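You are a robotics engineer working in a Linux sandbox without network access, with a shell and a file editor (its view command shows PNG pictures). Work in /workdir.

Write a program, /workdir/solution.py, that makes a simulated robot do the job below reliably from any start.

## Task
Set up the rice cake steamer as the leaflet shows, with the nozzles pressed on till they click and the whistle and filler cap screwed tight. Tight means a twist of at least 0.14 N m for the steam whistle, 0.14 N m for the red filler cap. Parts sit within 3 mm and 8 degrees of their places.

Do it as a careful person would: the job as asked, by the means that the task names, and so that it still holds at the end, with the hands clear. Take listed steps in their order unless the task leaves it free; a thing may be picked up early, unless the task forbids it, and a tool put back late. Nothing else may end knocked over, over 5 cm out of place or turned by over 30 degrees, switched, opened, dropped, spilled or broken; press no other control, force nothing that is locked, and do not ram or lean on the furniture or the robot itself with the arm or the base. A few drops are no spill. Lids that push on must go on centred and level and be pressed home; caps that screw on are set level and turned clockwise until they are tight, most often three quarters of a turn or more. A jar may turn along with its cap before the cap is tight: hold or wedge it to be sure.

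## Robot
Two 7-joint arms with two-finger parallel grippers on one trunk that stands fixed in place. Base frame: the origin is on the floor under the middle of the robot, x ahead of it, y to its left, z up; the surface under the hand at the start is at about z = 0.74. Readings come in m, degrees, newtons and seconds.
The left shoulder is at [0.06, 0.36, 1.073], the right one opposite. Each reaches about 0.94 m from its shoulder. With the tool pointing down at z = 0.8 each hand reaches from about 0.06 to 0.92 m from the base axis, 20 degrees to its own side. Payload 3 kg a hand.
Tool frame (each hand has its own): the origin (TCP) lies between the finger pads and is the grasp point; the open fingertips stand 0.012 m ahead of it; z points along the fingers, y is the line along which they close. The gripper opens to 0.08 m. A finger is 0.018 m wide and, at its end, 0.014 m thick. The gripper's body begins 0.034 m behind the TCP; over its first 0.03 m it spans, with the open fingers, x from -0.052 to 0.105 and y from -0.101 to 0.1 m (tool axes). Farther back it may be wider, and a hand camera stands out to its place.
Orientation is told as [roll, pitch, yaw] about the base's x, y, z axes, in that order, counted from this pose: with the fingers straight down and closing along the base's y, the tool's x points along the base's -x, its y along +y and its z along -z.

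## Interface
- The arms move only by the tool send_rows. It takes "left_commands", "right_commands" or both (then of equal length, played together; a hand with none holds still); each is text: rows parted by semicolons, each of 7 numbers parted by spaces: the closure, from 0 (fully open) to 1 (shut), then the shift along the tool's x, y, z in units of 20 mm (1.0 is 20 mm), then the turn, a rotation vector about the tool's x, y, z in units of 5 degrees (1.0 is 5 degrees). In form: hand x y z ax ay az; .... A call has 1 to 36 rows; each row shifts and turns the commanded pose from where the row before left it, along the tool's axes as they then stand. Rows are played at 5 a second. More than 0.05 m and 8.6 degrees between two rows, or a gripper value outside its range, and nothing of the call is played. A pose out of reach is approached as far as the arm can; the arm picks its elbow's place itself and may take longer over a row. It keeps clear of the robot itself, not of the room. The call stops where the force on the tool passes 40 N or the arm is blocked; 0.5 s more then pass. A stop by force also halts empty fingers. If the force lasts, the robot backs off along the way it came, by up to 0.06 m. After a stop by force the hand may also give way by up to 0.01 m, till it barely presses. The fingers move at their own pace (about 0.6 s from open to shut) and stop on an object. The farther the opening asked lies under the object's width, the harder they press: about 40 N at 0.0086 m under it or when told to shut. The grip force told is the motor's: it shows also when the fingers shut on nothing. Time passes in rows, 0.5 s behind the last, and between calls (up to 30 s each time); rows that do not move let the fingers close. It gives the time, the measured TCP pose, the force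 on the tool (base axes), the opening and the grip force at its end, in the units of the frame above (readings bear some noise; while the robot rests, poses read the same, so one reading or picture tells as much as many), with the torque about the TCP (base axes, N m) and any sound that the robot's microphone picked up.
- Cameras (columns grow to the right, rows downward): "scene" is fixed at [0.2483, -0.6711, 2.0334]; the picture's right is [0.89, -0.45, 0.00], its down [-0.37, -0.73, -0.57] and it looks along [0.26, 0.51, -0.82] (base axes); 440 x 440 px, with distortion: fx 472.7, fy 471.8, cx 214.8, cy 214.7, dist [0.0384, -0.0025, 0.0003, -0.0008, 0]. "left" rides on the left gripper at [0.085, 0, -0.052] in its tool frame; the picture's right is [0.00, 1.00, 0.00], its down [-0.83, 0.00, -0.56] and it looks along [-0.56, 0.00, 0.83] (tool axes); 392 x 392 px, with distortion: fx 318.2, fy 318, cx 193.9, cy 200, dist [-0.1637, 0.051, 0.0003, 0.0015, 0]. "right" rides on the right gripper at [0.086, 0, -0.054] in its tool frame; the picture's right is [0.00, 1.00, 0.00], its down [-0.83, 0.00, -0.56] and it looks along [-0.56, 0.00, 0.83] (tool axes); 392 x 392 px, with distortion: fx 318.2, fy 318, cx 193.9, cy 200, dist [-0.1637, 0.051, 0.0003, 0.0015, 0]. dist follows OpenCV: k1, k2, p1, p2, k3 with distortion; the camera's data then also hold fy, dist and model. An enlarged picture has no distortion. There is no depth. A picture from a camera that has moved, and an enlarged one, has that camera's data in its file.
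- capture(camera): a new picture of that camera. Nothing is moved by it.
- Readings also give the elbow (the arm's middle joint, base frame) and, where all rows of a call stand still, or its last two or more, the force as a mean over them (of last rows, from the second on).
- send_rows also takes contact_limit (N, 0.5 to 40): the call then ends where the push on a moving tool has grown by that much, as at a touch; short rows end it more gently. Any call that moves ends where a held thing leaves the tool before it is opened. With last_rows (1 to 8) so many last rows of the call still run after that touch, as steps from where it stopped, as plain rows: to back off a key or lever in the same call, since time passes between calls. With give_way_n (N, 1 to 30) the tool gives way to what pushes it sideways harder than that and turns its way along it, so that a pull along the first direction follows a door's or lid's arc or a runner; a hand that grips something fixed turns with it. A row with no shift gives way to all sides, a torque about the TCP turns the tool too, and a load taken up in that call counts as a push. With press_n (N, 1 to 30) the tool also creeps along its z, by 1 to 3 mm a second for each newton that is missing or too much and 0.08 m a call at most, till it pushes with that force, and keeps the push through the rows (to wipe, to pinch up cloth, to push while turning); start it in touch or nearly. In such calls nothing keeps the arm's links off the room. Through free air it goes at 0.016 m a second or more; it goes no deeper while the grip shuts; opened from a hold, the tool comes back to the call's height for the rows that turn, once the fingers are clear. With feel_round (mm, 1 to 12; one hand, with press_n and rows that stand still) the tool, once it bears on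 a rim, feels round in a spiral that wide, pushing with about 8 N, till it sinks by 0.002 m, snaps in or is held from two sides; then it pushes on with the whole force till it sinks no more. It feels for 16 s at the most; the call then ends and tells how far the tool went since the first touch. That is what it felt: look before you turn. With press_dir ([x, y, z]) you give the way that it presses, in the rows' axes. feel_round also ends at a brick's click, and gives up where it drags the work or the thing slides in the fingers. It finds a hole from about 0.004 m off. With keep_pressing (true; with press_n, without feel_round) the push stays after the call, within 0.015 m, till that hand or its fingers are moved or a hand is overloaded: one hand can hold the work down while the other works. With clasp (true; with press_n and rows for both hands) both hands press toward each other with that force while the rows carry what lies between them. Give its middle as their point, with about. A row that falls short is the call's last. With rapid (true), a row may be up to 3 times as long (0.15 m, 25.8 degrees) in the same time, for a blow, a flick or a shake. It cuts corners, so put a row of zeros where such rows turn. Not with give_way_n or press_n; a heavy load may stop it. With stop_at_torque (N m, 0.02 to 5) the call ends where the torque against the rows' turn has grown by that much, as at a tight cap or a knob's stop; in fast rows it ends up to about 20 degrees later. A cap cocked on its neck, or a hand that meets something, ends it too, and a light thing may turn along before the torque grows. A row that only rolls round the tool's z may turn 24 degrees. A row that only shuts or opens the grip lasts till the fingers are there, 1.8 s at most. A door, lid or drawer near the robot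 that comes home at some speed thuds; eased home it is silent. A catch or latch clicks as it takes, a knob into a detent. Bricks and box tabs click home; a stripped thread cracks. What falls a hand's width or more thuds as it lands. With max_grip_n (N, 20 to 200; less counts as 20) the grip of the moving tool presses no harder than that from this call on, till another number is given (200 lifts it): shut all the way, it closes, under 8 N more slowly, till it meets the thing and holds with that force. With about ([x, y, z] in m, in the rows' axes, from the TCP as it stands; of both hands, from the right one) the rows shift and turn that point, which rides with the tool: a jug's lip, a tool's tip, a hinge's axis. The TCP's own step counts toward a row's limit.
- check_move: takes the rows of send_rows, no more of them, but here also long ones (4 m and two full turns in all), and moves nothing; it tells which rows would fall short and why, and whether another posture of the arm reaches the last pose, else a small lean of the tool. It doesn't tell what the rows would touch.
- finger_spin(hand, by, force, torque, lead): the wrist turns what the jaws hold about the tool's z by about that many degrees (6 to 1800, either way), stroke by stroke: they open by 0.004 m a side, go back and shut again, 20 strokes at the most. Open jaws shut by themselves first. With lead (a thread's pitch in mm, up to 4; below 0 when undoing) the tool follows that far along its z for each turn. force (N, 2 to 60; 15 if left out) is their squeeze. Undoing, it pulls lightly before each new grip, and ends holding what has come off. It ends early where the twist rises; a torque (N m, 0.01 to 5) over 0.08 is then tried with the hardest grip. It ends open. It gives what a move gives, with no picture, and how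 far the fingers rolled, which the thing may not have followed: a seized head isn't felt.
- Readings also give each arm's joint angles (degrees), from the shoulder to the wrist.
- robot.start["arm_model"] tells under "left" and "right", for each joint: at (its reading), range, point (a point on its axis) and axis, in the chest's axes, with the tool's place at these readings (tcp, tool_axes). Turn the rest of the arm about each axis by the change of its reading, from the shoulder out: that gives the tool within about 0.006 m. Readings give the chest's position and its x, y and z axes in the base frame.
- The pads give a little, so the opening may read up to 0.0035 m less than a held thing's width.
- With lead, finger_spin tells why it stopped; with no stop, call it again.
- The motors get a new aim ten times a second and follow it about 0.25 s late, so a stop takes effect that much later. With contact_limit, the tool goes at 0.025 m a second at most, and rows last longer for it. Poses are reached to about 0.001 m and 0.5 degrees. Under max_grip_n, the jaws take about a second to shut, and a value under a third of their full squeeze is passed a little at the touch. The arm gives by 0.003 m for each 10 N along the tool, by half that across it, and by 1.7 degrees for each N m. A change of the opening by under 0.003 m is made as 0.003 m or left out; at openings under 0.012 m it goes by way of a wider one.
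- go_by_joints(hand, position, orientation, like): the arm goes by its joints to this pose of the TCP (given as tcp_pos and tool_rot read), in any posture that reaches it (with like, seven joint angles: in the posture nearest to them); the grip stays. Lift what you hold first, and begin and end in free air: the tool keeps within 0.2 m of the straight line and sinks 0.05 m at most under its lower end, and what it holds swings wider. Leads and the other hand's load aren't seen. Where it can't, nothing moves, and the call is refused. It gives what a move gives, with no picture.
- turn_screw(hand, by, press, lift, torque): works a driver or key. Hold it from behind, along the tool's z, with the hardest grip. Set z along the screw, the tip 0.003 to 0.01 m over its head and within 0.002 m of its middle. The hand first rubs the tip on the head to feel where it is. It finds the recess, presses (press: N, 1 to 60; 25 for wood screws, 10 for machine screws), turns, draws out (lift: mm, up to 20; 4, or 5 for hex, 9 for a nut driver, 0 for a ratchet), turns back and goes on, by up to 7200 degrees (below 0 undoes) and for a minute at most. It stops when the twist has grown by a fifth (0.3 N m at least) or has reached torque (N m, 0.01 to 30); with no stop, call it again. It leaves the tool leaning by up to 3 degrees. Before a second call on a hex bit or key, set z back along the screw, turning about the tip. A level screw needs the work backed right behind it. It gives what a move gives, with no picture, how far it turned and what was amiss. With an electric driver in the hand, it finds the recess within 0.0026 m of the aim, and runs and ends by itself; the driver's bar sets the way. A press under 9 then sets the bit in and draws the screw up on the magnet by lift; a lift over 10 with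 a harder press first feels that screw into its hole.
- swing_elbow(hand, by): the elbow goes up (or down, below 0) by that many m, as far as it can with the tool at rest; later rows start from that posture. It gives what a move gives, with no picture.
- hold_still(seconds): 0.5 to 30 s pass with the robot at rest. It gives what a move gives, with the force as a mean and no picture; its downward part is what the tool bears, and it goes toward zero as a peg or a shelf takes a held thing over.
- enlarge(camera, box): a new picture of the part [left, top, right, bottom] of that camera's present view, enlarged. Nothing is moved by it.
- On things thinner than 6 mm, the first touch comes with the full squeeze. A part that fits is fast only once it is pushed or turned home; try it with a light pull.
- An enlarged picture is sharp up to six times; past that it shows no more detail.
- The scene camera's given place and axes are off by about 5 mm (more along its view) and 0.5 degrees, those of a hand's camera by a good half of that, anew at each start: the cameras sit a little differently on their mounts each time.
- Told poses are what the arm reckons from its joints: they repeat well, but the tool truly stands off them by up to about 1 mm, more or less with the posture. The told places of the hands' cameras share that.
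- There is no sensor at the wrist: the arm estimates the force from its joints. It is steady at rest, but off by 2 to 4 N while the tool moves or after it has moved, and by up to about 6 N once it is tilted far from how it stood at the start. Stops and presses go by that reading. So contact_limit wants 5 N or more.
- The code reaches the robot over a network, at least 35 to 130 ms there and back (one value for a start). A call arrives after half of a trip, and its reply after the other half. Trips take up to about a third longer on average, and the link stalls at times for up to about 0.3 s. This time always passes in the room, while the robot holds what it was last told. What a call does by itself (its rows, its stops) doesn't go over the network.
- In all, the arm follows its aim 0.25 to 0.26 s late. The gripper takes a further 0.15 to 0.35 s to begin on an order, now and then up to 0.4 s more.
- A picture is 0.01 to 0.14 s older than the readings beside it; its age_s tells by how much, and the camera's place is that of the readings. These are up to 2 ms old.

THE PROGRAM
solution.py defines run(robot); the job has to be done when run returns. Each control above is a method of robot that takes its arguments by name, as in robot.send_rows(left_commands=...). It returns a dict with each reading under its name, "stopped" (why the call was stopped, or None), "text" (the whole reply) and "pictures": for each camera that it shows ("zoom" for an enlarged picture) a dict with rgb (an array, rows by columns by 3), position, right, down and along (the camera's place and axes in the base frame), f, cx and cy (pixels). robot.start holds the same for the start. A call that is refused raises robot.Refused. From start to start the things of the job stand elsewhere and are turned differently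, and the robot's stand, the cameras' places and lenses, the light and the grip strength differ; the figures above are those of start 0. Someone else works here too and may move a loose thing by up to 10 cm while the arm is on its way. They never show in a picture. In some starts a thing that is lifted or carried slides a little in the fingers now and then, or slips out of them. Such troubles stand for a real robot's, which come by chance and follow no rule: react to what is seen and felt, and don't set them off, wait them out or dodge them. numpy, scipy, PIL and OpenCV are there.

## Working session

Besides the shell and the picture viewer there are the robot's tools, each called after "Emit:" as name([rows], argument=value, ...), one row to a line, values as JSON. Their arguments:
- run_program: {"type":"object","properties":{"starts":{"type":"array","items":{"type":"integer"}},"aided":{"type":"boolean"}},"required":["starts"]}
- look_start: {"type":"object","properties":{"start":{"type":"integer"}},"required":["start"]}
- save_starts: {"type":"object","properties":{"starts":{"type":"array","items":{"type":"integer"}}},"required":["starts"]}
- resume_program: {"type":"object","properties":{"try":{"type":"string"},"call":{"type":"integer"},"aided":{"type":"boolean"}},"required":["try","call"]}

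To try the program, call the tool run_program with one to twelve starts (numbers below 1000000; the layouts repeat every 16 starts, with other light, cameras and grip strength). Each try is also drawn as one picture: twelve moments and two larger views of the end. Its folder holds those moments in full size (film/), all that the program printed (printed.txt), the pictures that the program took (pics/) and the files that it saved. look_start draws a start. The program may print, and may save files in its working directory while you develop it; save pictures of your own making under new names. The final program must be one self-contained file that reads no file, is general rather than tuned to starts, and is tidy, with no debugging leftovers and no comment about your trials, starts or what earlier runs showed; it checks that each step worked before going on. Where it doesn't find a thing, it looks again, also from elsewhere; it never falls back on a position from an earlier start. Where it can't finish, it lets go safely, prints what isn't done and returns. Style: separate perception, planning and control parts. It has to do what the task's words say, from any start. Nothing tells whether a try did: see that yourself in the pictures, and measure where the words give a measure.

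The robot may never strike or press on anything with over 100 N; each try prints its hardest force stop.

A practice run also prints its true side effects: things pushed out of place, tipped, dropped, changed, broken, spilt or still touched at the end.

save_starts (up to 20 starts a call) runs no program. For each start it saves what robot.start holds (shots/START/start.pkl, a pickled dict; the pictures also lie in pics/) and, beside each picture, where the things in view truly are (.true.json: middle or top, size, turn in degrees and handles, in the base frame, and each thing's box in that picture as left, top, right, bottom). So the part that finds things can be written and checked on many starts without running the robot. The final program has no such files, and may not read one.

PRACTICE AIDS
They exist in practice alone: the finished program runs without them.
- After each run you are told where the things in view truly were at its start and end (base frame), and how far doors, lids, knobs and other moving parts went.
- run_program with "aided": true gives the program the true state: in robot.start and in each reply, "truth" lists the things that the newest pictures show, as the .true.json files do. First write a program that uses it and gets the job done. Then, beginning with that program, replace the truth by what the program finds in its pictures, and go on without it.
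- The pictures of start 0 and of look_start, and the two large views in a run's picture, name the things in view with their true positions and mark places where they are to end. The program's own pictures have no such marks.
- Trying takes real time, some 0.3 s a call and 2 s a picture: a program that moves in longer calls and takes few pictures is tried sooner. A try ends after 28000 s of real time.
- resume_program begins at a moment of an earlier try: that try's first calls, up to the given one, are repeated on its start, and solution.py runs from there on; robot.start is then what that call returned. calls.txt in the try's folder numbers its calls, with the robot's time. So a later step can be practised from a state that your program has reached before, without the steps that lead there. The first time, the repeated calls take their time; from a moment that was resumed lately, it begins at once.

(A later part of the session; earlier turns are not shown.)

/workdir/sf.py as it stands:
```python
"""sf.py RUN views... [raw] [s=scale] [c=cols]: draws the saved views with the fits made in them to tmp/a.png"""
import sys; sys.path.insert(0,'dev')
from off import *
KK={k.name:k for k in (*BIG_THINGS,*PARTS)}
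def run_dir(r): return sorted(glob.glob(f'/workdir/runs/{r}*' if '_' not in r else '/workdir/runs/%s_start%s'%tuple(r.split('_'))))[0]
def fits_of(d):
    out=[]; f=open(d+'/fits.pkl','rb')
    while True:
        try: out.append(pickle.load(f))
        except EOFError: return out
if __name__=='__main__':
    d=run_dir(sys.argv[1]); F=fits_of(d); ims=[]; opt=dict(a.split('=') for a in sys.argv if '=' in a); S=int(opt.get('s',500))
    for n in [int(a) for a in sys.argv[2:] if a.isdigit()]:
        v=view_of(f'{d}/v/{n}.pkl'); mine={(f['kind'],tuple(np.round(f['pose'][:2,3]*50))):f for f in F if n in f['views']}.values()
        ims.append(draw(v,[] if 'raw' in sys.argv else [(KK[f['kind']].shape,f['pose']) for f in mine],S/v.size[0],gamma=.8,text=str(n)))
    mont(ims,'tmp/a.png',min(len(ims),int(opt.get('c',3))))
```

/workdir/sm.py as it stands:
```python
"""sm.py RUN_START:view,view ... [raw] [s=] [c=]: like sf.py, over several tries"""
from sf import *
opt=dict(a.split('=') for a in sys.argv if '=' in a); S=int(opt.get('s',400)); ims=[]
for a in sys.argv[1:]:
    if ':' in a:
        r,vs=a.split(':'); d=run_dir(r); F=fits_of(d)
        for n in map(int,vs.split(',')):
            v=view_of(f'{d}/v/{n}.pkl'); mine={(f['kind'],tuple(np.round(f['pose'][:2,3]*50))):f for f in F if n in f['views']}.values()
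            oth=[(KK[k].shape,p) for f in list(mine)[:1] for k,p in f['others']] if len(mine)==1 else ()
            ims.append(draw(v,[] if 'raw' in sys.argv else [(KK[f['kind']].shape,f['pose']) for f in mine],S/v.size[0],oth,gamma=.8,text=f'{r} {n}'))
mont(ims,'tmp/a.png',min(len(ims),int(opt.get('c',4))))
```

Emit:
run_program(starts=[99,105,111,116])

```text
start 99: the program ran to its end; ended at 1991 s after 1457 calls; force stops 1, the hardest at 40 N; side effects: none; picture: runs/048_start99/film.png
truly, at the start (base frame, m): steamer boiler middle [0.55, 0.242, 0.782], turned 31.0 degrees; steamer lid middle [0.724, 0.599, 0.76], turned 86.0 degrees; cake strainer middle [0.52, -0.096, 0.748], turned -62.0 degrees; bamboo mould middle [0.596, 0.044, 0.776], turned -151.0 degrees; cake strainer middle [0.618, -0.105, 0.748], turned -72.0 degrees; bamboo mould middle [0.463, -0.031, 0.776], turned -175.0 degrees; cake strainer middle [0.786, -0.25, 0.748], turned 77.0 degrees; bamboo mould middle [0.564, -0.212, 0.776], turned 109.0 degrees; cake strainer middle [0.508, 0.072, 0.748], turned -117.0 degrees; bamboo mould middle [0.718, -0.341, 0.776], turned -26.0 degrees; cake pusher middle [0.67, -0.215, 0.803], turned -90.0 degrees; steam nozzle middle [0.583, 0.449, 0.749], turned 164.0 degrees; steam nozzle middle [0.464, 0.56, 0.749], turned -134.0 degrees; steam nozzle middle [0.505, 0.457, 0.749], turned 23.0 degrees; steam nozzle middle [0.549, 0.534, 0.749], turned 74.0 degrees; steam whistle middle [0.817, 0.094, 0.75], turned 97.0 degrees
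truly, at the end (base frame, m): steamer boiler middle [0.533, 0.276, 0.782], turned 30.0 degrees; steamer lid middle [0.533, 0.275, 0.837], turned -150.0 degrees; bamboo mould middle [0.595, 0.347, 0.868], turned -91.0 degrees; bamboo mould middle [0.542, 0.317, 0.868], turned -160.0 degrees; bamboo mould middle [0.439, 0.256, 0.868], turned -29.0 degrees; bamboo mould middle [0.491, 0.288, 0.868], turned 108.0 degrees; cake pusher middle [0.458, 0.19, 0.887], turned 46.0 degrees; steam nozzle middle [0.594, 0.348, 0.837], turned -105.0 degrees; steam nozzle middle [0.439, 0.257, 0.837], turned -88.0 degrees; steam nozzle middle [0.491, 0.287, 0.837], turned 40.0 degrees; steam nozzle middle [0.543, 0.318, 0.837], turned 119.0 degrees; steam whistle middle [0.503, 0.218, 0.858], turned 83.0 degrees
Trouble with the strainer: the strainer is not where it was.
Trouble with the mould: the mould is not where it was.
Trouble with the mould: the right arm did not get through (stopped in row 5 (right hand): the held thing left the tool; the commanded pose is now the measured one).
Trouble with the mould: the right arm did not get through (stopped in row 5 (right hand): the held thing left the tool; the commanded pose is now the measured one).
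The steamer is set up.

start 105: the program ran to its end; ended at 1743 s after 1134 calls; force stops 0; side effects: none; picture: runs/048_start105/film.png
truly, at the start (base frame, m): steamer boiler middle [0.556, 0.111, 0.782], turned -175.0 degrees; steamer lid middle [0.737, 0.423, 0.76], turned 76.0 degrees; cake strainer middle [0.587, -0.452, 0.748], turned 12.0 degrees; bamboo mould middle [0.519, -0.339, 0.776], turned 168.0 degrees; cake strainer middle [0.602, -0.166, 0.748], turned -77.0 degrees; bamboo mould middle [0.844, -0.396, 0.776], turned -7.0 degrees; cake strainer middle [0.771, -0.244, 0.748], turned -40.0 degrees; bamboo mould middle [0.339, -0.12, 0.776], turned 39.0 degrees; cake strainer middle [0.683, -0.426, 0.748], turned -165.0 degrees; bamboo mould middle [0.817, -0.314, 0.776], turned -108.0 degrees; cake pusher middle [0.665, -0.36, 0.803], turned -101.0 degrees; steam nozzle middle [0.589, 0.346, 0.749], turned 135.0 degrees; steam nozzle middle [0.509, 0.236, 0.749], turned -124.0 degrees; steam nozzle middle [0.432, 0.44, 0.749], turned -51.0 degrees; steam nozzle middle [0.515, 0.341, 0.749], turned 5.0 degrees; steam whistle middle [0.482, -0.06, 0.75], turned 48.0 degrees
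truly, at the end (base frame, m): steamer boiler middle [0.525, 0.126, 0.782], turned -174.0 degrees; steamer lid middle [0.526, 0.125, 0.837], turned -174.0 degrees; bamboo mould middle [0.493, 0.153, 0.868], turned 8.0 degrees; bamboo mould middle [0.433, 0.148, 0.868], turned -91.0 degrees; bamboo mould middle [0.613, 0.166, 0.868], turned 125.0 degrees; bamboo mould middle [0.553, 0.16, 0.868], turned -106.0 degrees; cake pusher middle [0.422, 0.077, 0.887], turned -84.0 degrees; steam nozzle middle [0.612, 0.166, 0.837], turned 141.0 degrees; steam nozzle middle [0.493, 0.154, 0.837], turned -153.0 degrees; steam nozzle middle [0.433, 0.148, 0.838], turned -147.0 degrees; steam nozzle middle [0.552, 0.16, 0.837], turned -19.0 degrees; steam whistle middle [0.474, 0.085, 0.858], turned 139.0 degrees; red filler cap middle [0.619, 0.101, 0.835], turned 37.0 degrees
Trouble with the whistle: the right arm did not get through (stopped in row 12 (right hand): the held thing left the tool; the commanded pose is now the measured one).
The steamer is set up.

start 111: the program ran to its end; ended at 2391 s after 1773 calls; force stops 2, the hardest at 53 N; side effects: none; picture: runs/048_start111/film.png
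truly, at the start (base frame, m): steamer boiler middle [0.608, 0.086, 0.782], turned -179.0 degrees; steamer lid middle [0.679, 0.566, 0.76], turned 68.0 degrees; cake strainer middle [0.588, -0.22, 0.748], turned -15.0 degrees; bamboo mould middle [0.564, -0.052, 0.776], turned 89.0 degrees; cake strainer middle [0.783, -0.203, 0.748], turned 177.0 degrees; bamboo mould middle [0.552, -0.378, 0.776], turned -147.0 degrees; cake strainer middle [0.482, -0.115, 0.748], turned -40.0 degrees; bamboo mould middle [0.412, -0.164, 0.776], turned 33.0 degrees; cake strainer middle [0.507, -0.275, 0.748], turned -2.0 degrees; bamboo mould middle [0.83, -0.27, 0.776], turned -162.0 degrees; cake pusher middle [0.666, -0.33, 0.803], turned -88.0 degrees; steam nozzle middle [0.595, 0.256, 0.749], turned 110.0 degrees; steam nozzle middle [0.701, 0.231, 0.749], turned -102.0 degrees; steam nozzle middle [0.753, 0.347, 0.749], turned -97.0 degrees; steam nozzle middle [0.588, 0.359, 0.749], turned -76.0 degrees; steam whistle middle [0.714, -0.045, 0.75], turned 44.0 degrees
truly, at the end (base frame, m): steamer boiler middle [0.575, 0.1, 0.782], turned 177.0 degrees; steamer lid middle [0.576, 0.099, 0.837], turned 177.0 degrees; bamboo mould middle [0.548, 0.132, 0.868], turned -46.0 degrees; bamboo mould middle [0.488, 0.137, 0.868], turned 166.0 degrees; cake pusher middle [0.482, 0.036, 0.834], turned -28.0 degrees; steam nozzle middle [0.548, 0.133, 0.837], turned 32.0 degrees; steam nozzle middle [0.668, 0.125, 0.837], turned 164.0 degrees; steam nozzle middle [0.608, 0.129, 0.837], turned -129.0 degrees; steam nozzle middle [0.488, 0.136, 0.837], turned -140.0 degrees; steam whistle middle [0.519, 0.068, 0.858], turned 9.0 degrees
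Trouble with the filler cap: the mould is not where it was.
Trouble with the pusher: the pusher does not sit where it should.
Trouble with the pusher: no hand can get at the pusher.
Trouble with the pusher: the left arm did not get through (stopped in row 6 (left hand): the force on the tool passed its limit at 51 N (the readings are from after the stop); the commanded pose is now the measured one).
Trouble with the pusher: the hand met something over the pusher.
Trouble with the pusher: the left arm did not get through (stopped in row 6 (left hand): the force on the tool passed its limit at 53 N (the readings are from after the stop); the commanded pose is now the measured one).
Trouble with the pusher: no hand can get at the pusher.
Not done: pusher (no hand can get at the pusher).

start 116: the program ran to its end; ended at 1795 s after 1183 calls; force stops 0; side effects: none; picture: runs/048_start116/film.png
truly, at the start (base frame, m): steamer boiler middle [0.519, -0.042, 0.782], turned 158.0 degrees; steamer lid middle [0.845, 0.401, 0.76], turned -65.0 degrees; cake strainer middle [0.628, -0.512, 0.748], turned -72.0 degrees; bamboo mould middle [0.753, -0.116, 0.776], turned -173.0 degrees; cake strainer middle [0.731, -0.424, 0.748], turned -89.0 degrees; bamboo mould middle [0.553, -0.41, 0.776], turned -59.0 degrees; cake strainer middle [0.853, -0.298, 0.748], turned -95.0 degrees; bamboo mould middle [0.762, -0.48, 0.776], turned -153.0 degrees; cake strainer middle [0.746, -0.202, 0.748], turned 6.0 degrees; bamboo mould middle [0.531, -0.275, 0.776], turned -80.0 degrees; cake pusher middle [0.654, -0.408, 0.803], turned -94.0 degrees; steam nozzle middle [0.797, 0.023, 0.749], turned -29.0 degrees; steam nozzle middle [0.67, 0.226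, 0.749], turned -175.0 degrees; steam nozzle middle [0.591, 0.421, 0.749], turned -9.0 degrees; steam nozzle middle [0.41, 0.29, 0.749], turned 45.0 degrees; steam whistle middle [0.465, -0.192, 0.75], turned -177.0 degrees
truly, at the end (base frame, m): steamer boiler middle [0.489, -0.045, 0.782], turned 160.0 degrees; steamer lid middle [0.491, -0.044, 0.837], turned -20.0 degrees; bamboo mould middle [0.451, -0.065, 0.868], turned -1.0 degrees; bamboo mould middle [0.507, -0.085, 0.868], turned 145.0 degrees; bamboo mould middle [0.395, -0.045, 0.868], turned 93.0 degrees; bamboo mould middle [0.565, -0.104, 0.868], turned -130.0 degrees; cake pusher middle [0.605, -0.046, 0.887], turned 41.0 degrees; steam nozzle middle [0.565, -0.105, 0.837], turned -34.0 degrees; steam nozzle middle [0.395, -0.044, 0.837], turned -148.0 degrees; steam nozzle middle [0.452, -0.065, 0.837], turned -163.0 degrees; steam nozzle middle [0.508, -0.085, 0.837], turned -79.0 degrees; steam whistle middle [0.554, -0.031, 0.858], turned 71.0 degrees; red filler cap middle [0.417, 0.017, 0.835], turned 87.0 degrees
Trouble with the filler cap: the filler cap is not where it was.
The steamer is set up.
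```

```bash
cd /workdir && for s in 99 105 111 116; do echo == $s; grep -hE "FORCED (pinch|slides)|PLUCKED|TROUBLE|passed its limit" runs/048_start$s/log.txt | cut -c1-130 | awk '/FORCED pinch/{printf "%s -> ",$0; p=1; next} /PLUCKED/{if(p)print; p=0; next} {print; p=0}'; done; awk '/STATE [0-9]+ pusher/,0' runs/048_start111/log.txt | grep -vE '^  #.*(send|go_b) . n[0-9]* +\[.*w[0-9./]* *(from.*)?$|seated review' | cut -c1-220 | head -70
```

```text
== 99
FORCED slides [-0.02 -0.02  0.  ]
FORCED slides [-0.03  0.01  0.  ]
  #534 t835 send l n2 [440.0 234.8 844.6] [0.0, 0.0, 12.0] F [1.8, -0.3, 0.2] w25.8/36 STOP:row 2: the force on the tool passed it
FORCED pinch strainer [361.9 50.5 749.5] t41 off 83 w25.5 c2.7 -> PLUCKED w22.1
FORCED pinch strainer [550.8 -98.9 749.5] t41 off 139 w26.5 c2.6 -> PLUCKED w26.2
FORCED slides [-0.01  0.03  0.  ]
FORCED pinch strainer [479.1 101.5 752.8] t90 off 125 w21.9 c3.7 -> PLUCKED w17.6
TROUBLE do the strainer is not where it was
TROUBLE do the mould is not where it was
TROUBLE do the right arm did not get through (stopped in row 5 (right hand): the held thing left the tool; the commanded pose is n
TROUBLE do the right arm did not get through (stopped in row 5 (right hand): the held thing left the tool; the commanded pose is n
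== 105
FORCED slides [-0.03  0.01  0.  ]
TROUBLE do the right arm did not get through (stopped in row 12 (right hand): the held thing left the tool; the commanded pose is 
FORCED slides [-0.01 -0.03  0.  ]
FORCED pinch strainer [540.3 -189.7 749.5] t41 off 47 w26.5 c2.7 -> PLUCKED w25.8
FORCED pinch strainer [501.8 -210.8 749.5] t41 off 124 w26.2 c2.7 -> PLUCKED w25.5
FORCED slides [-0.02  0.02  0.  ]
FORCED pinch strainer [520.4 -79.8 752.8] t90 off 36 w25.5 c2.6 -> PLUCKED w24.8
== 111
TROUBLE do the mould is not where it was
FORCED pinch filler cap [886.8 -162.7 747.1] t0 off 119 None -> FORCED slides [-0.03  0.    0.  ]
FORCED slides [-0.03  0.    0.  ]
FORCED pinch strainer [320.5 149.8 749.5] t41 off 139 w26.1 c2.6 -> PLUCKED w25.3
FORCED pinch strainer [420.4 270.0 749.5] t41 off 91 w25.2 c2.8 -> PLUCKED w21.7
FORCED slides [-0.03  0.01  0.  ]
FORCED pinch strainer [529.3 -188.7 752.8] t90 off 105 w21.9 c2.8 -> PLUCKED w17.2
TROUBLE do the pusher does not sit where it should
TROUBLE do no hand can get at the pusher
  #1350 t1962 send l n6 [494.5 74.0 919.1] [8.3, 26.2, -143.9] F [-3.7, -2.3, 4.9] w80.1/0 STOP:row 6: the force on the tool passe
TROUBLE do the left arm did not get through (stopped in row 6 (left hand): the force on the tool passed its limit at 51 N (the rea
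TROUBLE do the hand met something over the pusher
  #1569 t2182 send l n6 [495.1 73.3 919.5] [8.5, 25.7, -143.9] F [-2.7, -3.6, 3.0] w79.8/0 STOP:row 6: the force on the tool passe
TROUBLE do the left arm did not get through (stopped in row 6 (left hand): the force on the tool passed its limit at 53 N (the rea
TROUBLE do no hand can get at the pusher
== 116
FORCED pinch filler cap [338.9 163.4 757.2] t90 off 119 w32.0 c3.7 -> PLUCKED w15.1
TROUBLE do the filler cap is not where it was
FORCED slides [-0.03  0.01  0.  ]
FORCED slides [-0.01 -0.03  0.  ]
FORCED pinch strainer [451.0 158.8 749.5] t41 off 139 w26.5 c2.7 -> PLUCKED w26.2
FORCED pinch strainer [328.7 140.0 749.5] t41 off 91 w25.2 c2.6 -> PLUCKED w24.3
FORCED slides [-0.03  0.    0.  ]
FORCED pinch strainer [519.7 100.4 752.8] t90 off 105 w22.8 c2.7 -> PLUCKED w22.1
STATE 1113 pusher 0 cpu 185 real 2215
PLAN pusher [666.6 -329.8 803.6] t0 mount right lean0 op27 c1.4/2.9
    locate pusher [198] s0.92 n142 [0.1 -0.3 -1.1](0.0 0.1 0.0)
  #1124 t1726 send r n6 contact_limit=8 [666.4 -330.0 892.0] [0.2, 0.1, 137.7] F [-1.5, 1.0, -0.4] w27.3/0 
  #1125 t1729 send r n9 contact_limit=8 [667.2 -329.9 852.0] [0.2, 0.1, 137.7] F [0.0, 1.4, 0.4] w27.3/0 
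    locate pusher [199] s0.77 n156 [-0.3 0.3 -0.2](0.0 0.2 2.7)
    locate pusher [198, 199] s0.85 n296 [-0.2 0.2 -0.2](0.1 0.2 0.9)
  #1127 t1730 send r n2 contact_limit=8 [667.2 -329.9 852.1] [0.2, 0.1, 137.7] F [0.0, 1.4, 0.4] w27.3/0 
    locate_held pusher [200] s0.72 n157 [0.1 0.2 0.1](-0.3 -0.5 -0.0)
    locate_held pusher [201] s0.73 n143 [-3.2 -0.3 -2.5](0.3 -9.6 0.4)
    locate_held pusher [202] s0.77 n151 [0.4 0.0 0.0](-0.1 0.4 -0.0)
    locate lid [202] s0.85 n218 [-2.5 0.1 0.7](-0.0 -0.0 0.8)
  #1136 t1744 send r n4 contact_limit=8 [470.2 72.5 974.9] [0.0, 9.8, 41.9] F [-1.1, 1.7, -0.3] w17.4/42 
  #1137 t1745 send r n3 contact_limit=8 [470.5 72.6 967.6] [0.0, 9.7, 41.9] F [-0.7, 0.9, -1.7] w17.4/42 
  #1138 t1746 send r n15 contact_limit=6 [470.5 72.8 965.4] [0.0, 9.8, 41.9] F [-0.5, 0.8, -0.5] w17.4/42 STOP:row 3: touch
  #1139 t1750 send r n15 press_n=9 [470.9 73.3 965.2] [-0.1, 9.7, 41.9] F [-0.4, 0.7, 8.6] w17.4/42 
  #1141 t1757 send r n5 press_n=9 feel_round=4 [470.1 69.2 934.3] [0.4, 11.7, 42.4] F [0.0, 1.2, -0.6] w17.4/42 STOP:row 5: it sank and bears again, or is held from two sides; the commanded pose is now the measured one t
INSERT pusher True [-3.2 -5.5 0.2](-1.0 1.6 0.3) lean12
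  #1143 t1760 send r n2 [470.0 69.0 934.3] [0.4, 11.7, 42.4] F [-0.2, 0.9, -0.9] w27.6/0  heard: thud
    seated check_seat False pusher [203] s0.25 n122 [-1.3 0.1 0.8](-0.6 1.1 0.0)
TROUBLE do the pusher does not sit where it should
STATE 1146 stock cpu 188 real 2322
    locate lid [204, 205, 206, 207, 208, 209, 210, 211] s0.69 n922 [-1.8 0.5 0.9](0.2 -0.1 0.8)
SURVEY 204 211 missing [] changed ['pusher [482.3 36.1 835.8] t88']
STATE 1213 pusher 0 cpu 201 real 2394
TROUBLE do no hand can get at the pusher
STATE 1214 stock cpu 204 real 2400
    locate lid [218, 219, 220, 221, 222, 223, 224, 225] s0.75 n913 [0.1 -0.1 1.0](0.3 -0.3 -0.0)
SURVEY 218 225 missing [] changed []
    locate lid [218, 219, 220, 221, 222, 223, 224, 225, 232, 233, 234, 235, 236, 237, 238, 239] s0.70 n1366 [0.4 -0.2 0.9](0.0 -0.3 0.1)
SURVEY 218 239 missing [] changed []
STATE 1342 pusher 0 cpu 233 real 2540
PLAN pusher [482.1 35.5 835.8] t88 set down left lean27 op50 c24.0/42.9
  #1350 t1962 send l n6 [494.5 74.0 919.1] [8.3, 26.2, -143.9] F [-3.7, -2.3, 4.9] w80.1/0 STOP:row 6: the force on the tool passed its limit at 51 N (the readings are from after the stop); the commanded pose is now the 
TROUBLE do the left arm did not get through (stopped in row 6 (left hand): the force on the tool passed its limit at 51 N (the readings are from after the stop); the commanded pose is now the measured one)
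STATE 1351 stock cpu 237 real 2559
    locate lid [247, 248, 249, 250, 251, 252, 253, 254] s0.75 n915 [0.5 -0.1 -0.1](0.3 0.2 0.0)
SURVEY 247 254 missing [] changed []
STATE 1418 pusher 0 cpu 250 real 2634
PLAN pusher [482.3 35.5 835.8] t88 set down right lean31 op50 c24.5/43.8
    locate pusher [262] s0.82 n153 [-1.8 1.4 1.3](0.1 -0.0 -3.3)
  #1432 t2051 send r n7 contact_limit=8 [493.3 77.9 914.4] [-7.6, -30.7, 36.9] F [-2.0, 0.0, -0.9] w49.5/0 STOP:row 3: touch
TROUBLE do the hand met something over the pusher
STATE 1433 stock cpu 253 real 2670
    locate lid [263, 264, 265, 266, 267, 268, 269, 270] s0.71 n919 [0.9 -0.4 0.9](0.5 -0.2 -0.0)
SURVEY 263 270 missing [] changed []
    locate lid [263, 264, 265, 266, 267, 268, 269, 270, 277, 278, 279, 280, 281, 282, 283, 284] s0.62 n1365 [-0.1 0.3 0.5](0.2 0.3 0.0)
SURVEY 263 284 missing [] changed []
STATE 1561 pusher 0 cpu 279 real 2811
PLAN pusher [482.1 35.2 835.9] t88 set down left lean27 op50 c25.5/44.4
  #1569 t2182 send l n6 [495.1 73.3 919.5] [8.5, 25.7, -143.9] F [-2.7, -3.6, 3.0] w79.8/0 STOP:row 6: the force on the tool passed its limit at 53 N (the readings are from after the stop); the commanded pose is now the 
TROUBLE do the left arm did not get through (stopped in row 6 (left hand): the force on the tool passed its limit at 53 N (the readings are from after the stop); the commanded pose is now the measured one)
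STATE 1570 stock cpu 282 real 2829
    locate lid [292, 293, 294, 295, 296, 297, 298, 299] s0.58 n917 [0.2 0.2 1.0](0.3 -0.1 -0.1)
SURVEY 292 299 missing [] changed []
STATE 1637 pusher 0 cpu 295 real 2905
TROUBLE do no hand can get at the pusher
STATE 1645 stock cpu 303 real 2925
DRIFT 311 0.18 deg 0.65 mm
    locate lid [307, 308, 309, 310, 311, 312, 313, 314] s0.61 n914 [-0.4 -0.3 -0.1](0.4 0.3 -0.1)
SURVEY 307 314 missing [] changed []
    locate lid [307, 308, 309, 310, 311, 312, 313, 314, 321, 322, 323, 324, 325, 326, 327, 328] s0.62 n1351 [-0.2 -0.0 0.2](0.3 0.1 -0.1)
SURVEY 307 328 missing [] changed []
STATE 1773 end cpu 333 real 3072
RSS 379
```

```bash
cd /workdir && export OMP_NUM_THREADS=1 OPENBLAS_NUM_THREADS=1 && python3 sm.py 048_111:200,201,202,203,255,262 s=520 c=3; grep -n "FORCED tip" runs/048_start111/log.txt | head -12; sed -n '/#1132 /,/#1145 /p' runs/048_start111/log.txt | cut -c1-150 | head -8
```

```text
69:FORCED tip True
358:FORCED tip False
388:FORCED tip False
473:FORCED tip False
548:FORCED tip False
578:FORCED tip True
656:FORCED tip False
685:FORCED tip True
809:FORCED tip True
```

View /workdir/tmp/a.png

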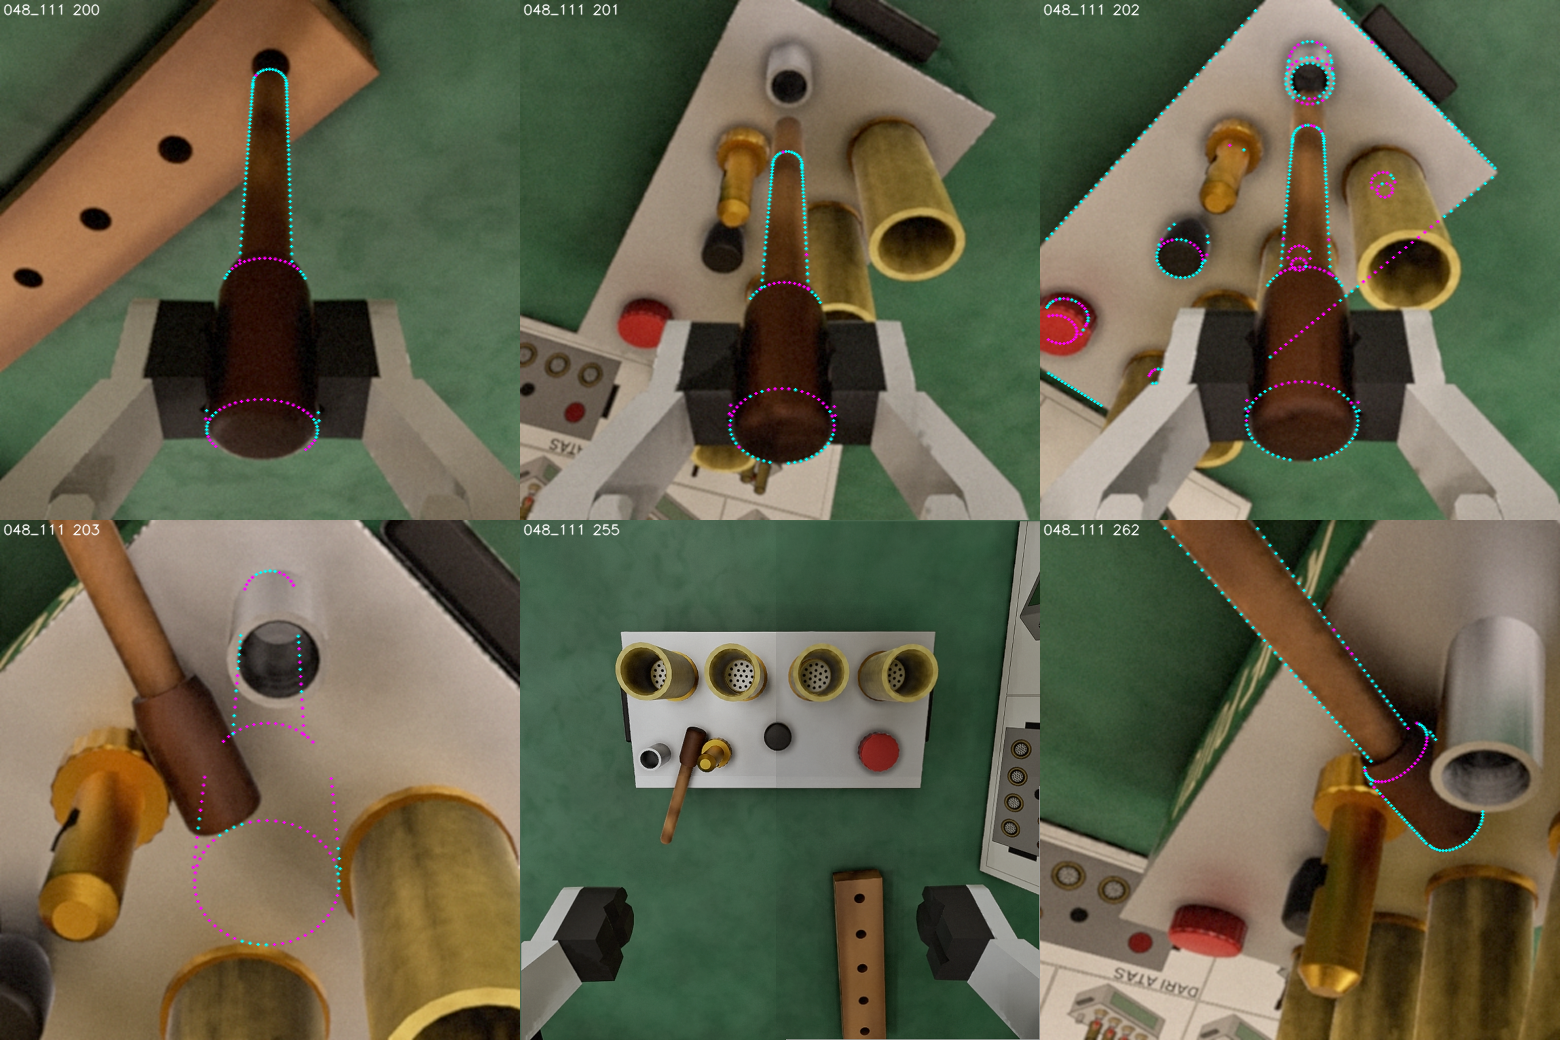

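```bash
cd /workdir && wc -l src/*.py && ls dev tmp | head -80 && cat build.py
```

```text
    83 src/00_head.py
   106 src/10_shape.py
   176 src/12_kinds.py
   202 src/20_view.py
   106 src/25_locate.py
   321 src/30_find.py
   135 src/35_scene.py
   155 src/40_reach.py
   384 src/42_plan.py
   149 src/50_arm.py
   380 src/55_work.py
   126 src/60_job.py
  2323 total
dev:
__pycache__
arrange.py
arrange2.py
base.py
e1.py
e2.py
e3.py
meas.py
miss.py
off.py
once.py
probe60.py
putback.py
rec.py
rough.py
trace.py
upto.py

tmp:
a.png
b.png
c87.py
clean_043.py
d1
d2
e.py
mounts.pkl
mounts2.pkl
o1
o1.txt
o2
o2.txt
resume.txt
s0.txt
s1.txt
s2.txt
s3.txt
solution_keep.py
src043
t87.py
t87b.py
t88.py
t95.py
t95b.py
tl2.py
ts0.txt
ts1.txt
upto.txt
"""build.py [dev modules...]: joins src/*.py into solution.py; dev modules are appended for practice runs."""
import glob,sys
text='\n\n'.join(open(f).read() for f in sorted(glob.glob('/workdir/src/*.py')))
open('/workdir/final.py','w').write(text)
for m in sys.argv[1:]: text+='\n\n'+open(f'/workdir/dev/{m}.py').read()
open('/workdir/solution.py','w').write(text); compile(text,'solution.py','exec'); print(len(text.split('\n')),'lines')
```

```bash
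cd /workdir && cat src/55_work.py
```

```text
class Worker:
    """What the two arms can do with things. One works while the other waits, and the scene is kept up to date."""
    TIGHT = 0.17        # N m; a fifth more than is asked, as the torque reading is noisy
    PRESS = 30          # N; more than any nozzle takes to click
    HEADROOM = 0.1      # more than the height of any loose thing

    def __init__(self, robot):
        self.arms = {side: Arm(robot, side) for side in PARKED}
        self.scene = Scene()
        self.planner = Planner({side: arm.chain for side, arm in self.arms.items()}, self.scene)
        self.arm = self.arms['left']            # the one that works
        self.held, self.grasp = None, None
        self.source = None                      # the pose from which the held thing was taken
        self.venture = np.eye(4)                # the tool's pose at the grasp or the goal that was last made for
        self.turned = collections.Counter()     # how far each part on a thread has been screwed down

    # Getting about

    def move(self, pose):
        """Takes the working hand over all things to the pose, with room for what it holds to swing between the pads.

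        As loose things may have been moved unseen, it feels its way down once it is among them.
        """
        arm, points = self.arm, hand_points(round(self.arm.width, 3))
        if self.scene.table is None:
            return arm.go(pose)
        if self.held:
            load = transform(self.grasp.hold, self.held.kind.shape.surface(6 * MM))
            points = np.vstack([points, *(transform(turn(Y, swing), load) for swing in (-35, 0, 35))])
        depth = max(TABLE_Z + self.HEADROOM - transform(pose, points)[:, 2].min(), 0)
        step = 0.03 if self.held else 0.045
        arm.travel(route(arm.chain, self.planner.relief(self.held), arm.aim, shift(z=depth) @ pose, points, step))
        if depth and not arm.feel(pose, limit=10):
            raise Trouble(f'the {arm.side} hand met something on its way down')

    def park(self):
        self.move(PARKED[self.arm.side])
        self.arm.straighten()

    def use(self, side):
        if side != self.arm.side and length(self.arm.aim[:3, 3] - PARKED[self.arm.side][:3, 3]) > 0.01:
            self.park()
        self.arm = self.arms[side]

    # Looking

    def survey(self, thorough):
        """Finds all things anew. If thorough, or if some do not show, it looks again from other places."""
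        views = []
        for side in sorted(self.arms, key=lambda side: side != self.arm.side):
            self.use(side)
            self.park()
        for lookouts in LOOKOUTS, OTHER_LOOKOUTS:
            for side, arm in self.arms.items():
                arm.opening = FULL_OPENING
                for lookout in lookouts[side]:
                    arm.go(lookout, 0.045)
                    if arm.mount is NOMINAL_MOUNT:
                        arm.calibrate()
                    views.append(arm.look_around())
                arm.go(PARKED[side], 0.045)
                arm.straighten()
            self.scene.survey(views)
            if self.scene.mounted and not self.review():
                self.scene.survey(views)
            if not (thorough or self.scene.missing()):
                return

    def look_from(self, side, pose):
        self.use(side)
        self.move(pose)
        self.arm.straighten()
        return self.arm.look_around()

    def overlook_steamer(self):
        scene, lid = self.scene, self.scene.the(LID)
        side, pose = self.planner.over_steamer()
        self.arms[side].opening = FULL_OPENING
        fit = locate_lid(scene.levelled(lid.pose), self.look_from(side, pose), bodies(scene.things, lid))
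        if fit.support < 0.5:
            raise Trouble('the lid is not where it was')
        scene.note_lid(fit.pose)

    def review(self):
        """Looks from above at the seats on which parts may sit loosely. Tells whether they are as it was noted."""
        scene, noted = self.scene, set(self.scene.mounted)
        self.overlook_steamer()
        for step in STEPS[1:]:
            kind, seat = step
            if not scene.ready(*step) or scene.covered(*step) or scene.done(step) and kind.fixing != 'set':
                continue
            expected = Thing(kind, shift(z=kind.travel * MM) @ scene.place(*step))
            view, others = self.arm.look_at(expected.body), bodies(scene.steamer(), scene.mounted.get(step))
            if Trace(*expected.body, view, others).share > 0.5:
                thing = scene.mounted.pop(step, expected)
                if is_seated(expected, view, others):
                    scene.mount(thing, seat, kind.fixing == 'set')
        self.park()
        return noted == set(scene.mounted)

    def inspect(self, transfer, wary):
        """Brings the places of a thing and its neighbours up to date. If wary, any change counts as a trouble."""
        self.venture = transfer.grasp.tool
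        gone = self.scene.refresh(self.look_from(transfer.grasp.side, self.planner.vantage(transfer.grasp)))
        if gone and wary:
            raise Trouble(f'the {gone[0].kind.name} is not where it was')

    def in_sight(self, thing, view):
        """Whether enough of the thing should show in the view to tell where it is."""
        return len(Trace(*thing.body, view, bodies(self.scene.things, thing)).points) >= 30

    def sight(self, thing, views, search=4 * MM):
        """Brings a thing's place up to date from close views."""
        fit = locate(thing, views, bodies(self.scene.things, thing), search)
        if fit.support < 0.5 or fit.count < 20:
            raise Trouble(f'the {thing.kind.name} is not where it was')
        return fit.pose

    def sight_boiler(self, transfer):
        """Measures the boiler's place with the hand posed as it will be with the lid, which then hides it."""
        boiler, side = self.scene.the(BOILER), transfer.grasp.side
        tool = transfer.goals[0] @ inverse(transfer.grasp.hold)
        views = [self.look_from(side, shift(*along * boiler.pose[:2, 0], 0.07) @ tool) for along in (0.09, 0, -0.09)]
        boiler.pose = self.sight(boiler, views, 8 * MM)

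    def look_at_held(self, *also):
        """Measures how the thing lies in the hand. Gives the view, which takes in the other bodies, too."""
        arm, thing = self.arm, self.held
        if abs(arm.width - self.grasp.width + MM) > 4 * MM:
            raise Trouble(f'the {thing.kind.name} has slipped in the fingers')
        thing.pose = arm.pose @ self.grasp.hold
        view = arm.look_around() if thing.kind is LID else arm.look_at(thing.body, *also)
        fit = locate_held(thing, view, arm.pose, bodies(self.scene.things, thing))
        if fit.support < 0.45:
            raise Trouble(f'the {thing.kind.name} lies askew in the fingers')
        thing.pose, self.grasp = fit.pose, replace(self.grasp, hold=inverse(arm.pose) @ fit.pose)
        return view

    # Taking and setting down

    def reach_round(self, thing, grasp):
        """Brings the open fingers round the thing, keeping an eye on it."""
        self.use(grasp.side)
        self.venture = grasp.tool
        arm, point = self.arm, transform(inverse(thing.pose), grasp.tool[:3, 3])

        def tool():
            return shift(*transform(thing.pose, point)[:2] - grasp.tool[:2, 3]) @ grasp.tool

        self.move(shift(z=0.06) @ grasp.tool)
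        arm.set_jaws(grasp.opening)
        above, planned_axis = arm.look_at(thing.body), thing.pose[:3, 2]
        thing.pose = self.sight(thing, [above], 8 * MM)
        if is_reversed(thing, above):
            thing.pose = thing.flipped
        if angle_between(thing.pose[:3, 2], planned_axis) > 15:
            raise Replan(f'the {thing.kind.name} does not lie as was thought')
        arrived = arm.feel(shift(z=0.04) @ tool()) and arm.feel(tool())
        if not arrived and arm.pose[2, 3] > grasp.tool[2, 3] + 3 * MM:
            raise Trouble(f'the hand met something over the {thing.kind.name}')
        close = arm.look_at(thing.body)
        if self.in_sight(thing, close):
            self.sight(thing, [close])
            thing.pose = self.sight(thing, [above, close])
            arm.feel(tool())

    def take(self, thing, grasp):
        self.reach_round(thing, grasp)
        self.arm.shut()
        if abs(self.arm.width - grasp.width + MM) > 4 * MM:
            raise Trouble(f'the fingers did not shut on the {thing.kind.name} as they should')

    def pick_up(self, transfer):
        """Lifts the thing a little. If it slides to the pads' edges, which then close further, it is put back."""
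        arm, thing = self.arms[transfer.grasp.side], transfer.thing
        self.take(thing, transfer.grasp)
        self.held, self.grasp, self.source, width = thing, transfer.grasp, thing.pose, arm.width
        arm.go(shift(z=0.03) @ arm.aim, 0.01)
        if 1.5 * MM < width - arm.width < width / 2:
            arm.feel(shift(z=-0.03) @ arm.aim, limit=6)
            self.let_go()
            self.planner.shunned.append(self.venture)
            raise Replan(f'the {thing.kind.name} has slid to the fingertips')
        self.look_at_held()

    def let_go(self):
        """Opens the fingers and draws them off upward."""
        arm = self.arm
        if arm.opening < arm.width - 2 * MM:
            arm.set_jaws(arm.width + PLAY + MM)
        self.held = None
        arm.go(shift(z=0.06) @ arm.aim, 0.02)

    def put_away(self):
        """Gets rid of the held thing. The lid needs so much room that it goes back to where it lay, if it lay flat."""
        flat = tilt_of(self.source) < 3 and self.source[2, 3] < TABLE_Z + 4 * MM
        self.set_down([self.source] if flat and self.held.kind is LID else [])

    def set_down(self, goals=()):
        """Sets the held thing on the table: in one of these poses if it can, else at a free place."""
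        arm, thing = self.arm, self.held
        transfer = self.planner.laying_down(thing, self.grasp, goals)
        if not transfer.thing:
            raise Trouble(f'there is no place to set the {thing.kind.name} down')
        goal = transfer.goals[0]
        self.venture = goal @ inverse(self.grasp.hold)
        self.move(shift(z=0.025) @ self.venture)
        with contextlib.suppress(Trouble):
            self.look_at_held()
        arm.feel(shift(z=0.015) @ goal @ inverse(self.grasp.hold))
        arm.feel(shift(z=-0.01) @ goal @ inverse(self.grasp.hold), limit=6)
        thing.pose = come_to_rest(thing.kind, goal)
        self.let_go()

    def pluck(self, transfer):
        """Takes a part to a free place in a rough pinch, in which it may turn."""
        arm, thing = self.arms[transfer.grasp.side], transfer.thing
        self.reach_round(thing, transfer.grasp)
        arm.shut()
        if arm.width < 5 * MM:
            raise Trouble(f'the fingers have missed the {thing.kind.name}')
        self.held, self.grasp, self.source = thing, replace(transfer.grasp, width=arm.width + MM), thing.pose
        arm.go(shift(z=0.03) @ arm.aim, 0.01)
        self.set_down(transfer.goals)

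    def slide(self, transfer):
        """Slides the steamer over the table by the lid's knob."""
        scene, lid, noted = self.scene, transfer.thing, transfer.thing.pose
        try:
            self.take(lid, transfer.grasp)
        finally:
            seen, lid.pose = lid.pose, noted
        before = self.arm.pose
        self.arm.go(shift(*(transfer.goals[0] - noted)[:3, 3]) @ self.arm.aim, 3 * MM)
        way = np.r_[(self.arm.pose - before)[:2, 3], 0]
        scene.move(lid, shift(*way) @ seen)
        scene.slid += way
        self.let_go()

    # Mounting

    def aim_at(self, seat):
        """Holds the part over its seat. Gives the part's pose on the seat, as it is seen from there."""
        thing, kind, scene = self.held, self.held.kind, self.scene
        bearer = scene.bearer(kind, seat)
        for _ in range(3):
            hold, transfer = self.grasp.hold, self.planner.mounting(thing, self.grasp, seat)
            if transfer.cost == np.inf:
                break
            goal = transfer.goals[0]
            self.venture = goal @ inverse(hold)
            self.move(self.planner.hover(thing, self.grasp, self.venture))
            view = self.look_at_held((kind.shape, goal))
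            if length(difference(self.grasp.hold, hold)[3:]) < np.radians(3):
                hidden = kind is LID or not self.in_sight(bearer, view)
                return goal if hidden else self.sight(bearer, [view], 6 * MM) @ inverse(bearer.pose) @ goal
        raise Trouble(f'the {kind.name} cannot be set in as it is held')

    def insert(self, goal):
        """Lowers the held part till it bears. Tells whether it has gone into its place, not onto the rim of that.

        A part that may have caught there counts as in, since it would lift the lid if it were drawn back.
        """
        arm, kind = self.arm, self.held.kind
        home = goal @ inverse(self.grasp.hold)

        def height():
            return (arm.pose - home)[2, 3] / MM

        arm.go(shift(z=(kind.sinks + 25) * MM) @ home, 0.01)
        for level, limit, step in (kind.sinks + 12, 8, 5), (kind.sinks + 4, 8, 5), (-6, 6, 3):
            if not arm.feel(shift(z=level * MM) @ home, limit, step * MM):
                break
        if kind.travel + 2.5 < height() < kind.sinks + 6:
            arm.press(9, 3)
        if kind.enters < height() < kind.sinks + 6:
            arm.press(9, feel_round=4)
        return -5 < height() < (kind.sinks if kind.fixing == 'screw' else kind.enters) or self.clicked()

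    def press_home(self, home):
        """Presses the held nozzle on. Tells whether it clicked, or else stays down with the tool at that height."""
        for options in {}, {'feel_round': 3}:
            if not self.clicked():
                self.arm.press(self.PRESS, 2, **options)
        return self.clicked() or self.arm.pose[2, 3] < home + 1.5 * MM

    def clicked(self):
        return any('snap' in sound or 'click' in sound for sound in self.arm.heard)

    def mount(self, seat):
        """Sets the held part on its seat, and looks whether it has stayed there."""
        arm, thing, kind = self.arm, self.held, self.held.kind
        for _ in range(1 if kind is LID else 3):
            goal = self.aim_at(seat)
            arm.heard.clear()
            if self.insert(goal):
                break
            self.planner.shunned.append(self.venture)
            arm.go(shift(z=0.03) @ arm.aim, 0.01)
        else:
            raise Trouble(f'the {kind.name} does not go into its place')
        home = goal @ inverse(self.grasp.hold)
        fast = kind.fixing == 'set' or kind.fixing == 'press' and self.press_home(home[2, 3])
        thing.pose = shift(*(arm.pose - home)[:2, 3], 0 if fast else kind.travel * MM) @ goal
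        self.let_go()
        if kind is LID:
            return self.check_lid(thing, seat)
        if not self.clicked():
            self.check_seat(thing)
        self.scene.mount(thing, seat, fast)

    def check_lid(self, lid, seat):
        """Notes the lid as mounted if it shows on the boiler, down in it or riding on its rim."""
        fit = locate_lid(lid.pose, self.arm.look_around(), bodies(self.scene.things, lid))
        if fit.support < 0.5 or length((fit.pose - self.scene.place(LID, seat))[:2, 3]) > 6 * MM:
            raise Trouble('the lid does not sit where it should')
        self.scene.mount(lid, seat, False)
        self.scene.note_lid(fit.pose)

    def settle_lid(self):
        """Brings a lid that has come up onto the boiler's rim back down, and looks what still sits on it."""
        lid, transfer = self.scene.the(LID), self.planner.settling()
        if transfer.thing:
            self.slide(transfer)
            lid.pose = self.scene.levelled(lid.pose)
            self.survey(thorough=False)
        if lid not in self.scene.fast:
            raise Trouble('the lid rides on the rim of the boiler')

    def check_seat(self, thing):
        if not is_seated(thing, self.arm.look_at(thing.body), bodies(self.scene.things, thing)):
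            raise Trouble(f'the {thing.kind.name} does not sit where it should')

    def fasten(self, thing, seat):
        """Presses or screws on a part that sits loosely on its seat, and looks where that has left the steamer."""
        kind, scene, travel = thing.kind, self.scene, thing.kind.travel * MM
        thing.pose = shift(z=travel) @ scene.place(kind, seat)
        grasp = self.planner.grasp_in_place(kind, thing.pose, self.planner.relief(thing))
        if not grasp:
            raise Trouble(f'no hand can get at the {kind.name} on its seat')
        self.reach_round(thing, grasp)
        self.arm.heard.clear()
        if kind.fixing == 'press':
            self.arm.shut()
        fast = self.press_home(grasp.tool[2, 3] - travel) if kind.fixing == 'press' else self.screw_tight(thing)
        self.let_go()
        if not fast:
            raise Trouble(f'the {kind.name} has not gone fast')
        scene.move(scene.the(LID), self.sight(scene.the(LID), [self.arm.look_around()], 8 * MM))
        thing.pose = scene.place(kind, seat)
        self.check_seat(thing)
        scene.mount(thing, seat, fast)

    def screw_tight(self, thing):
        """Runs the part between the open fingers down its thread. Tells whether it then bears the twist asked.

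        A part that jams before half of its way is cocked, and is backed off again.
        """
        arm, kind = self.arm, thing.kind
        start = shift(*(thing.pose - arm.aim)[:2, 3]) @ arm.aim
        arm.feel(start)
        for _ in range(6):
            rolled, stiff = arm.spin(1440, force=15, torque=0.2, lead=kind.pitch)
            self.turned[thing] += rolled
            cocked = stiff and self.turned[thing] < 180 * kind.travel / kind.pitch
            if cocked:
                arm.spin(-self.turned.pop(thing) - 120, force=40, lead=-kind.pitch)
            arm.feel(shift(*start[:3, 3] - arm.aim[:3, 3] - 3 * MM * Z * (not cocked)) @ arm.aim)
            if stiff and not cocked and self.twist_borne(kind) > self.TIGHT:
                return True
        return False

    def twist_borne(self, kind):
        """The torque (N m) that the part bears, in a grip that slips before it could strip the thread."""
        arm = self.arm
        idle = np.mean(arm.twist(4))
        arm.shut(0.85 / (kind.grips[0][1] * MM))
        torque = np.mean(arm.twist(12, enough=idle + 0.28)[-5:]) - idle
        arm.set_jaws(arm.width + PLAY + MM)
        return torque
```

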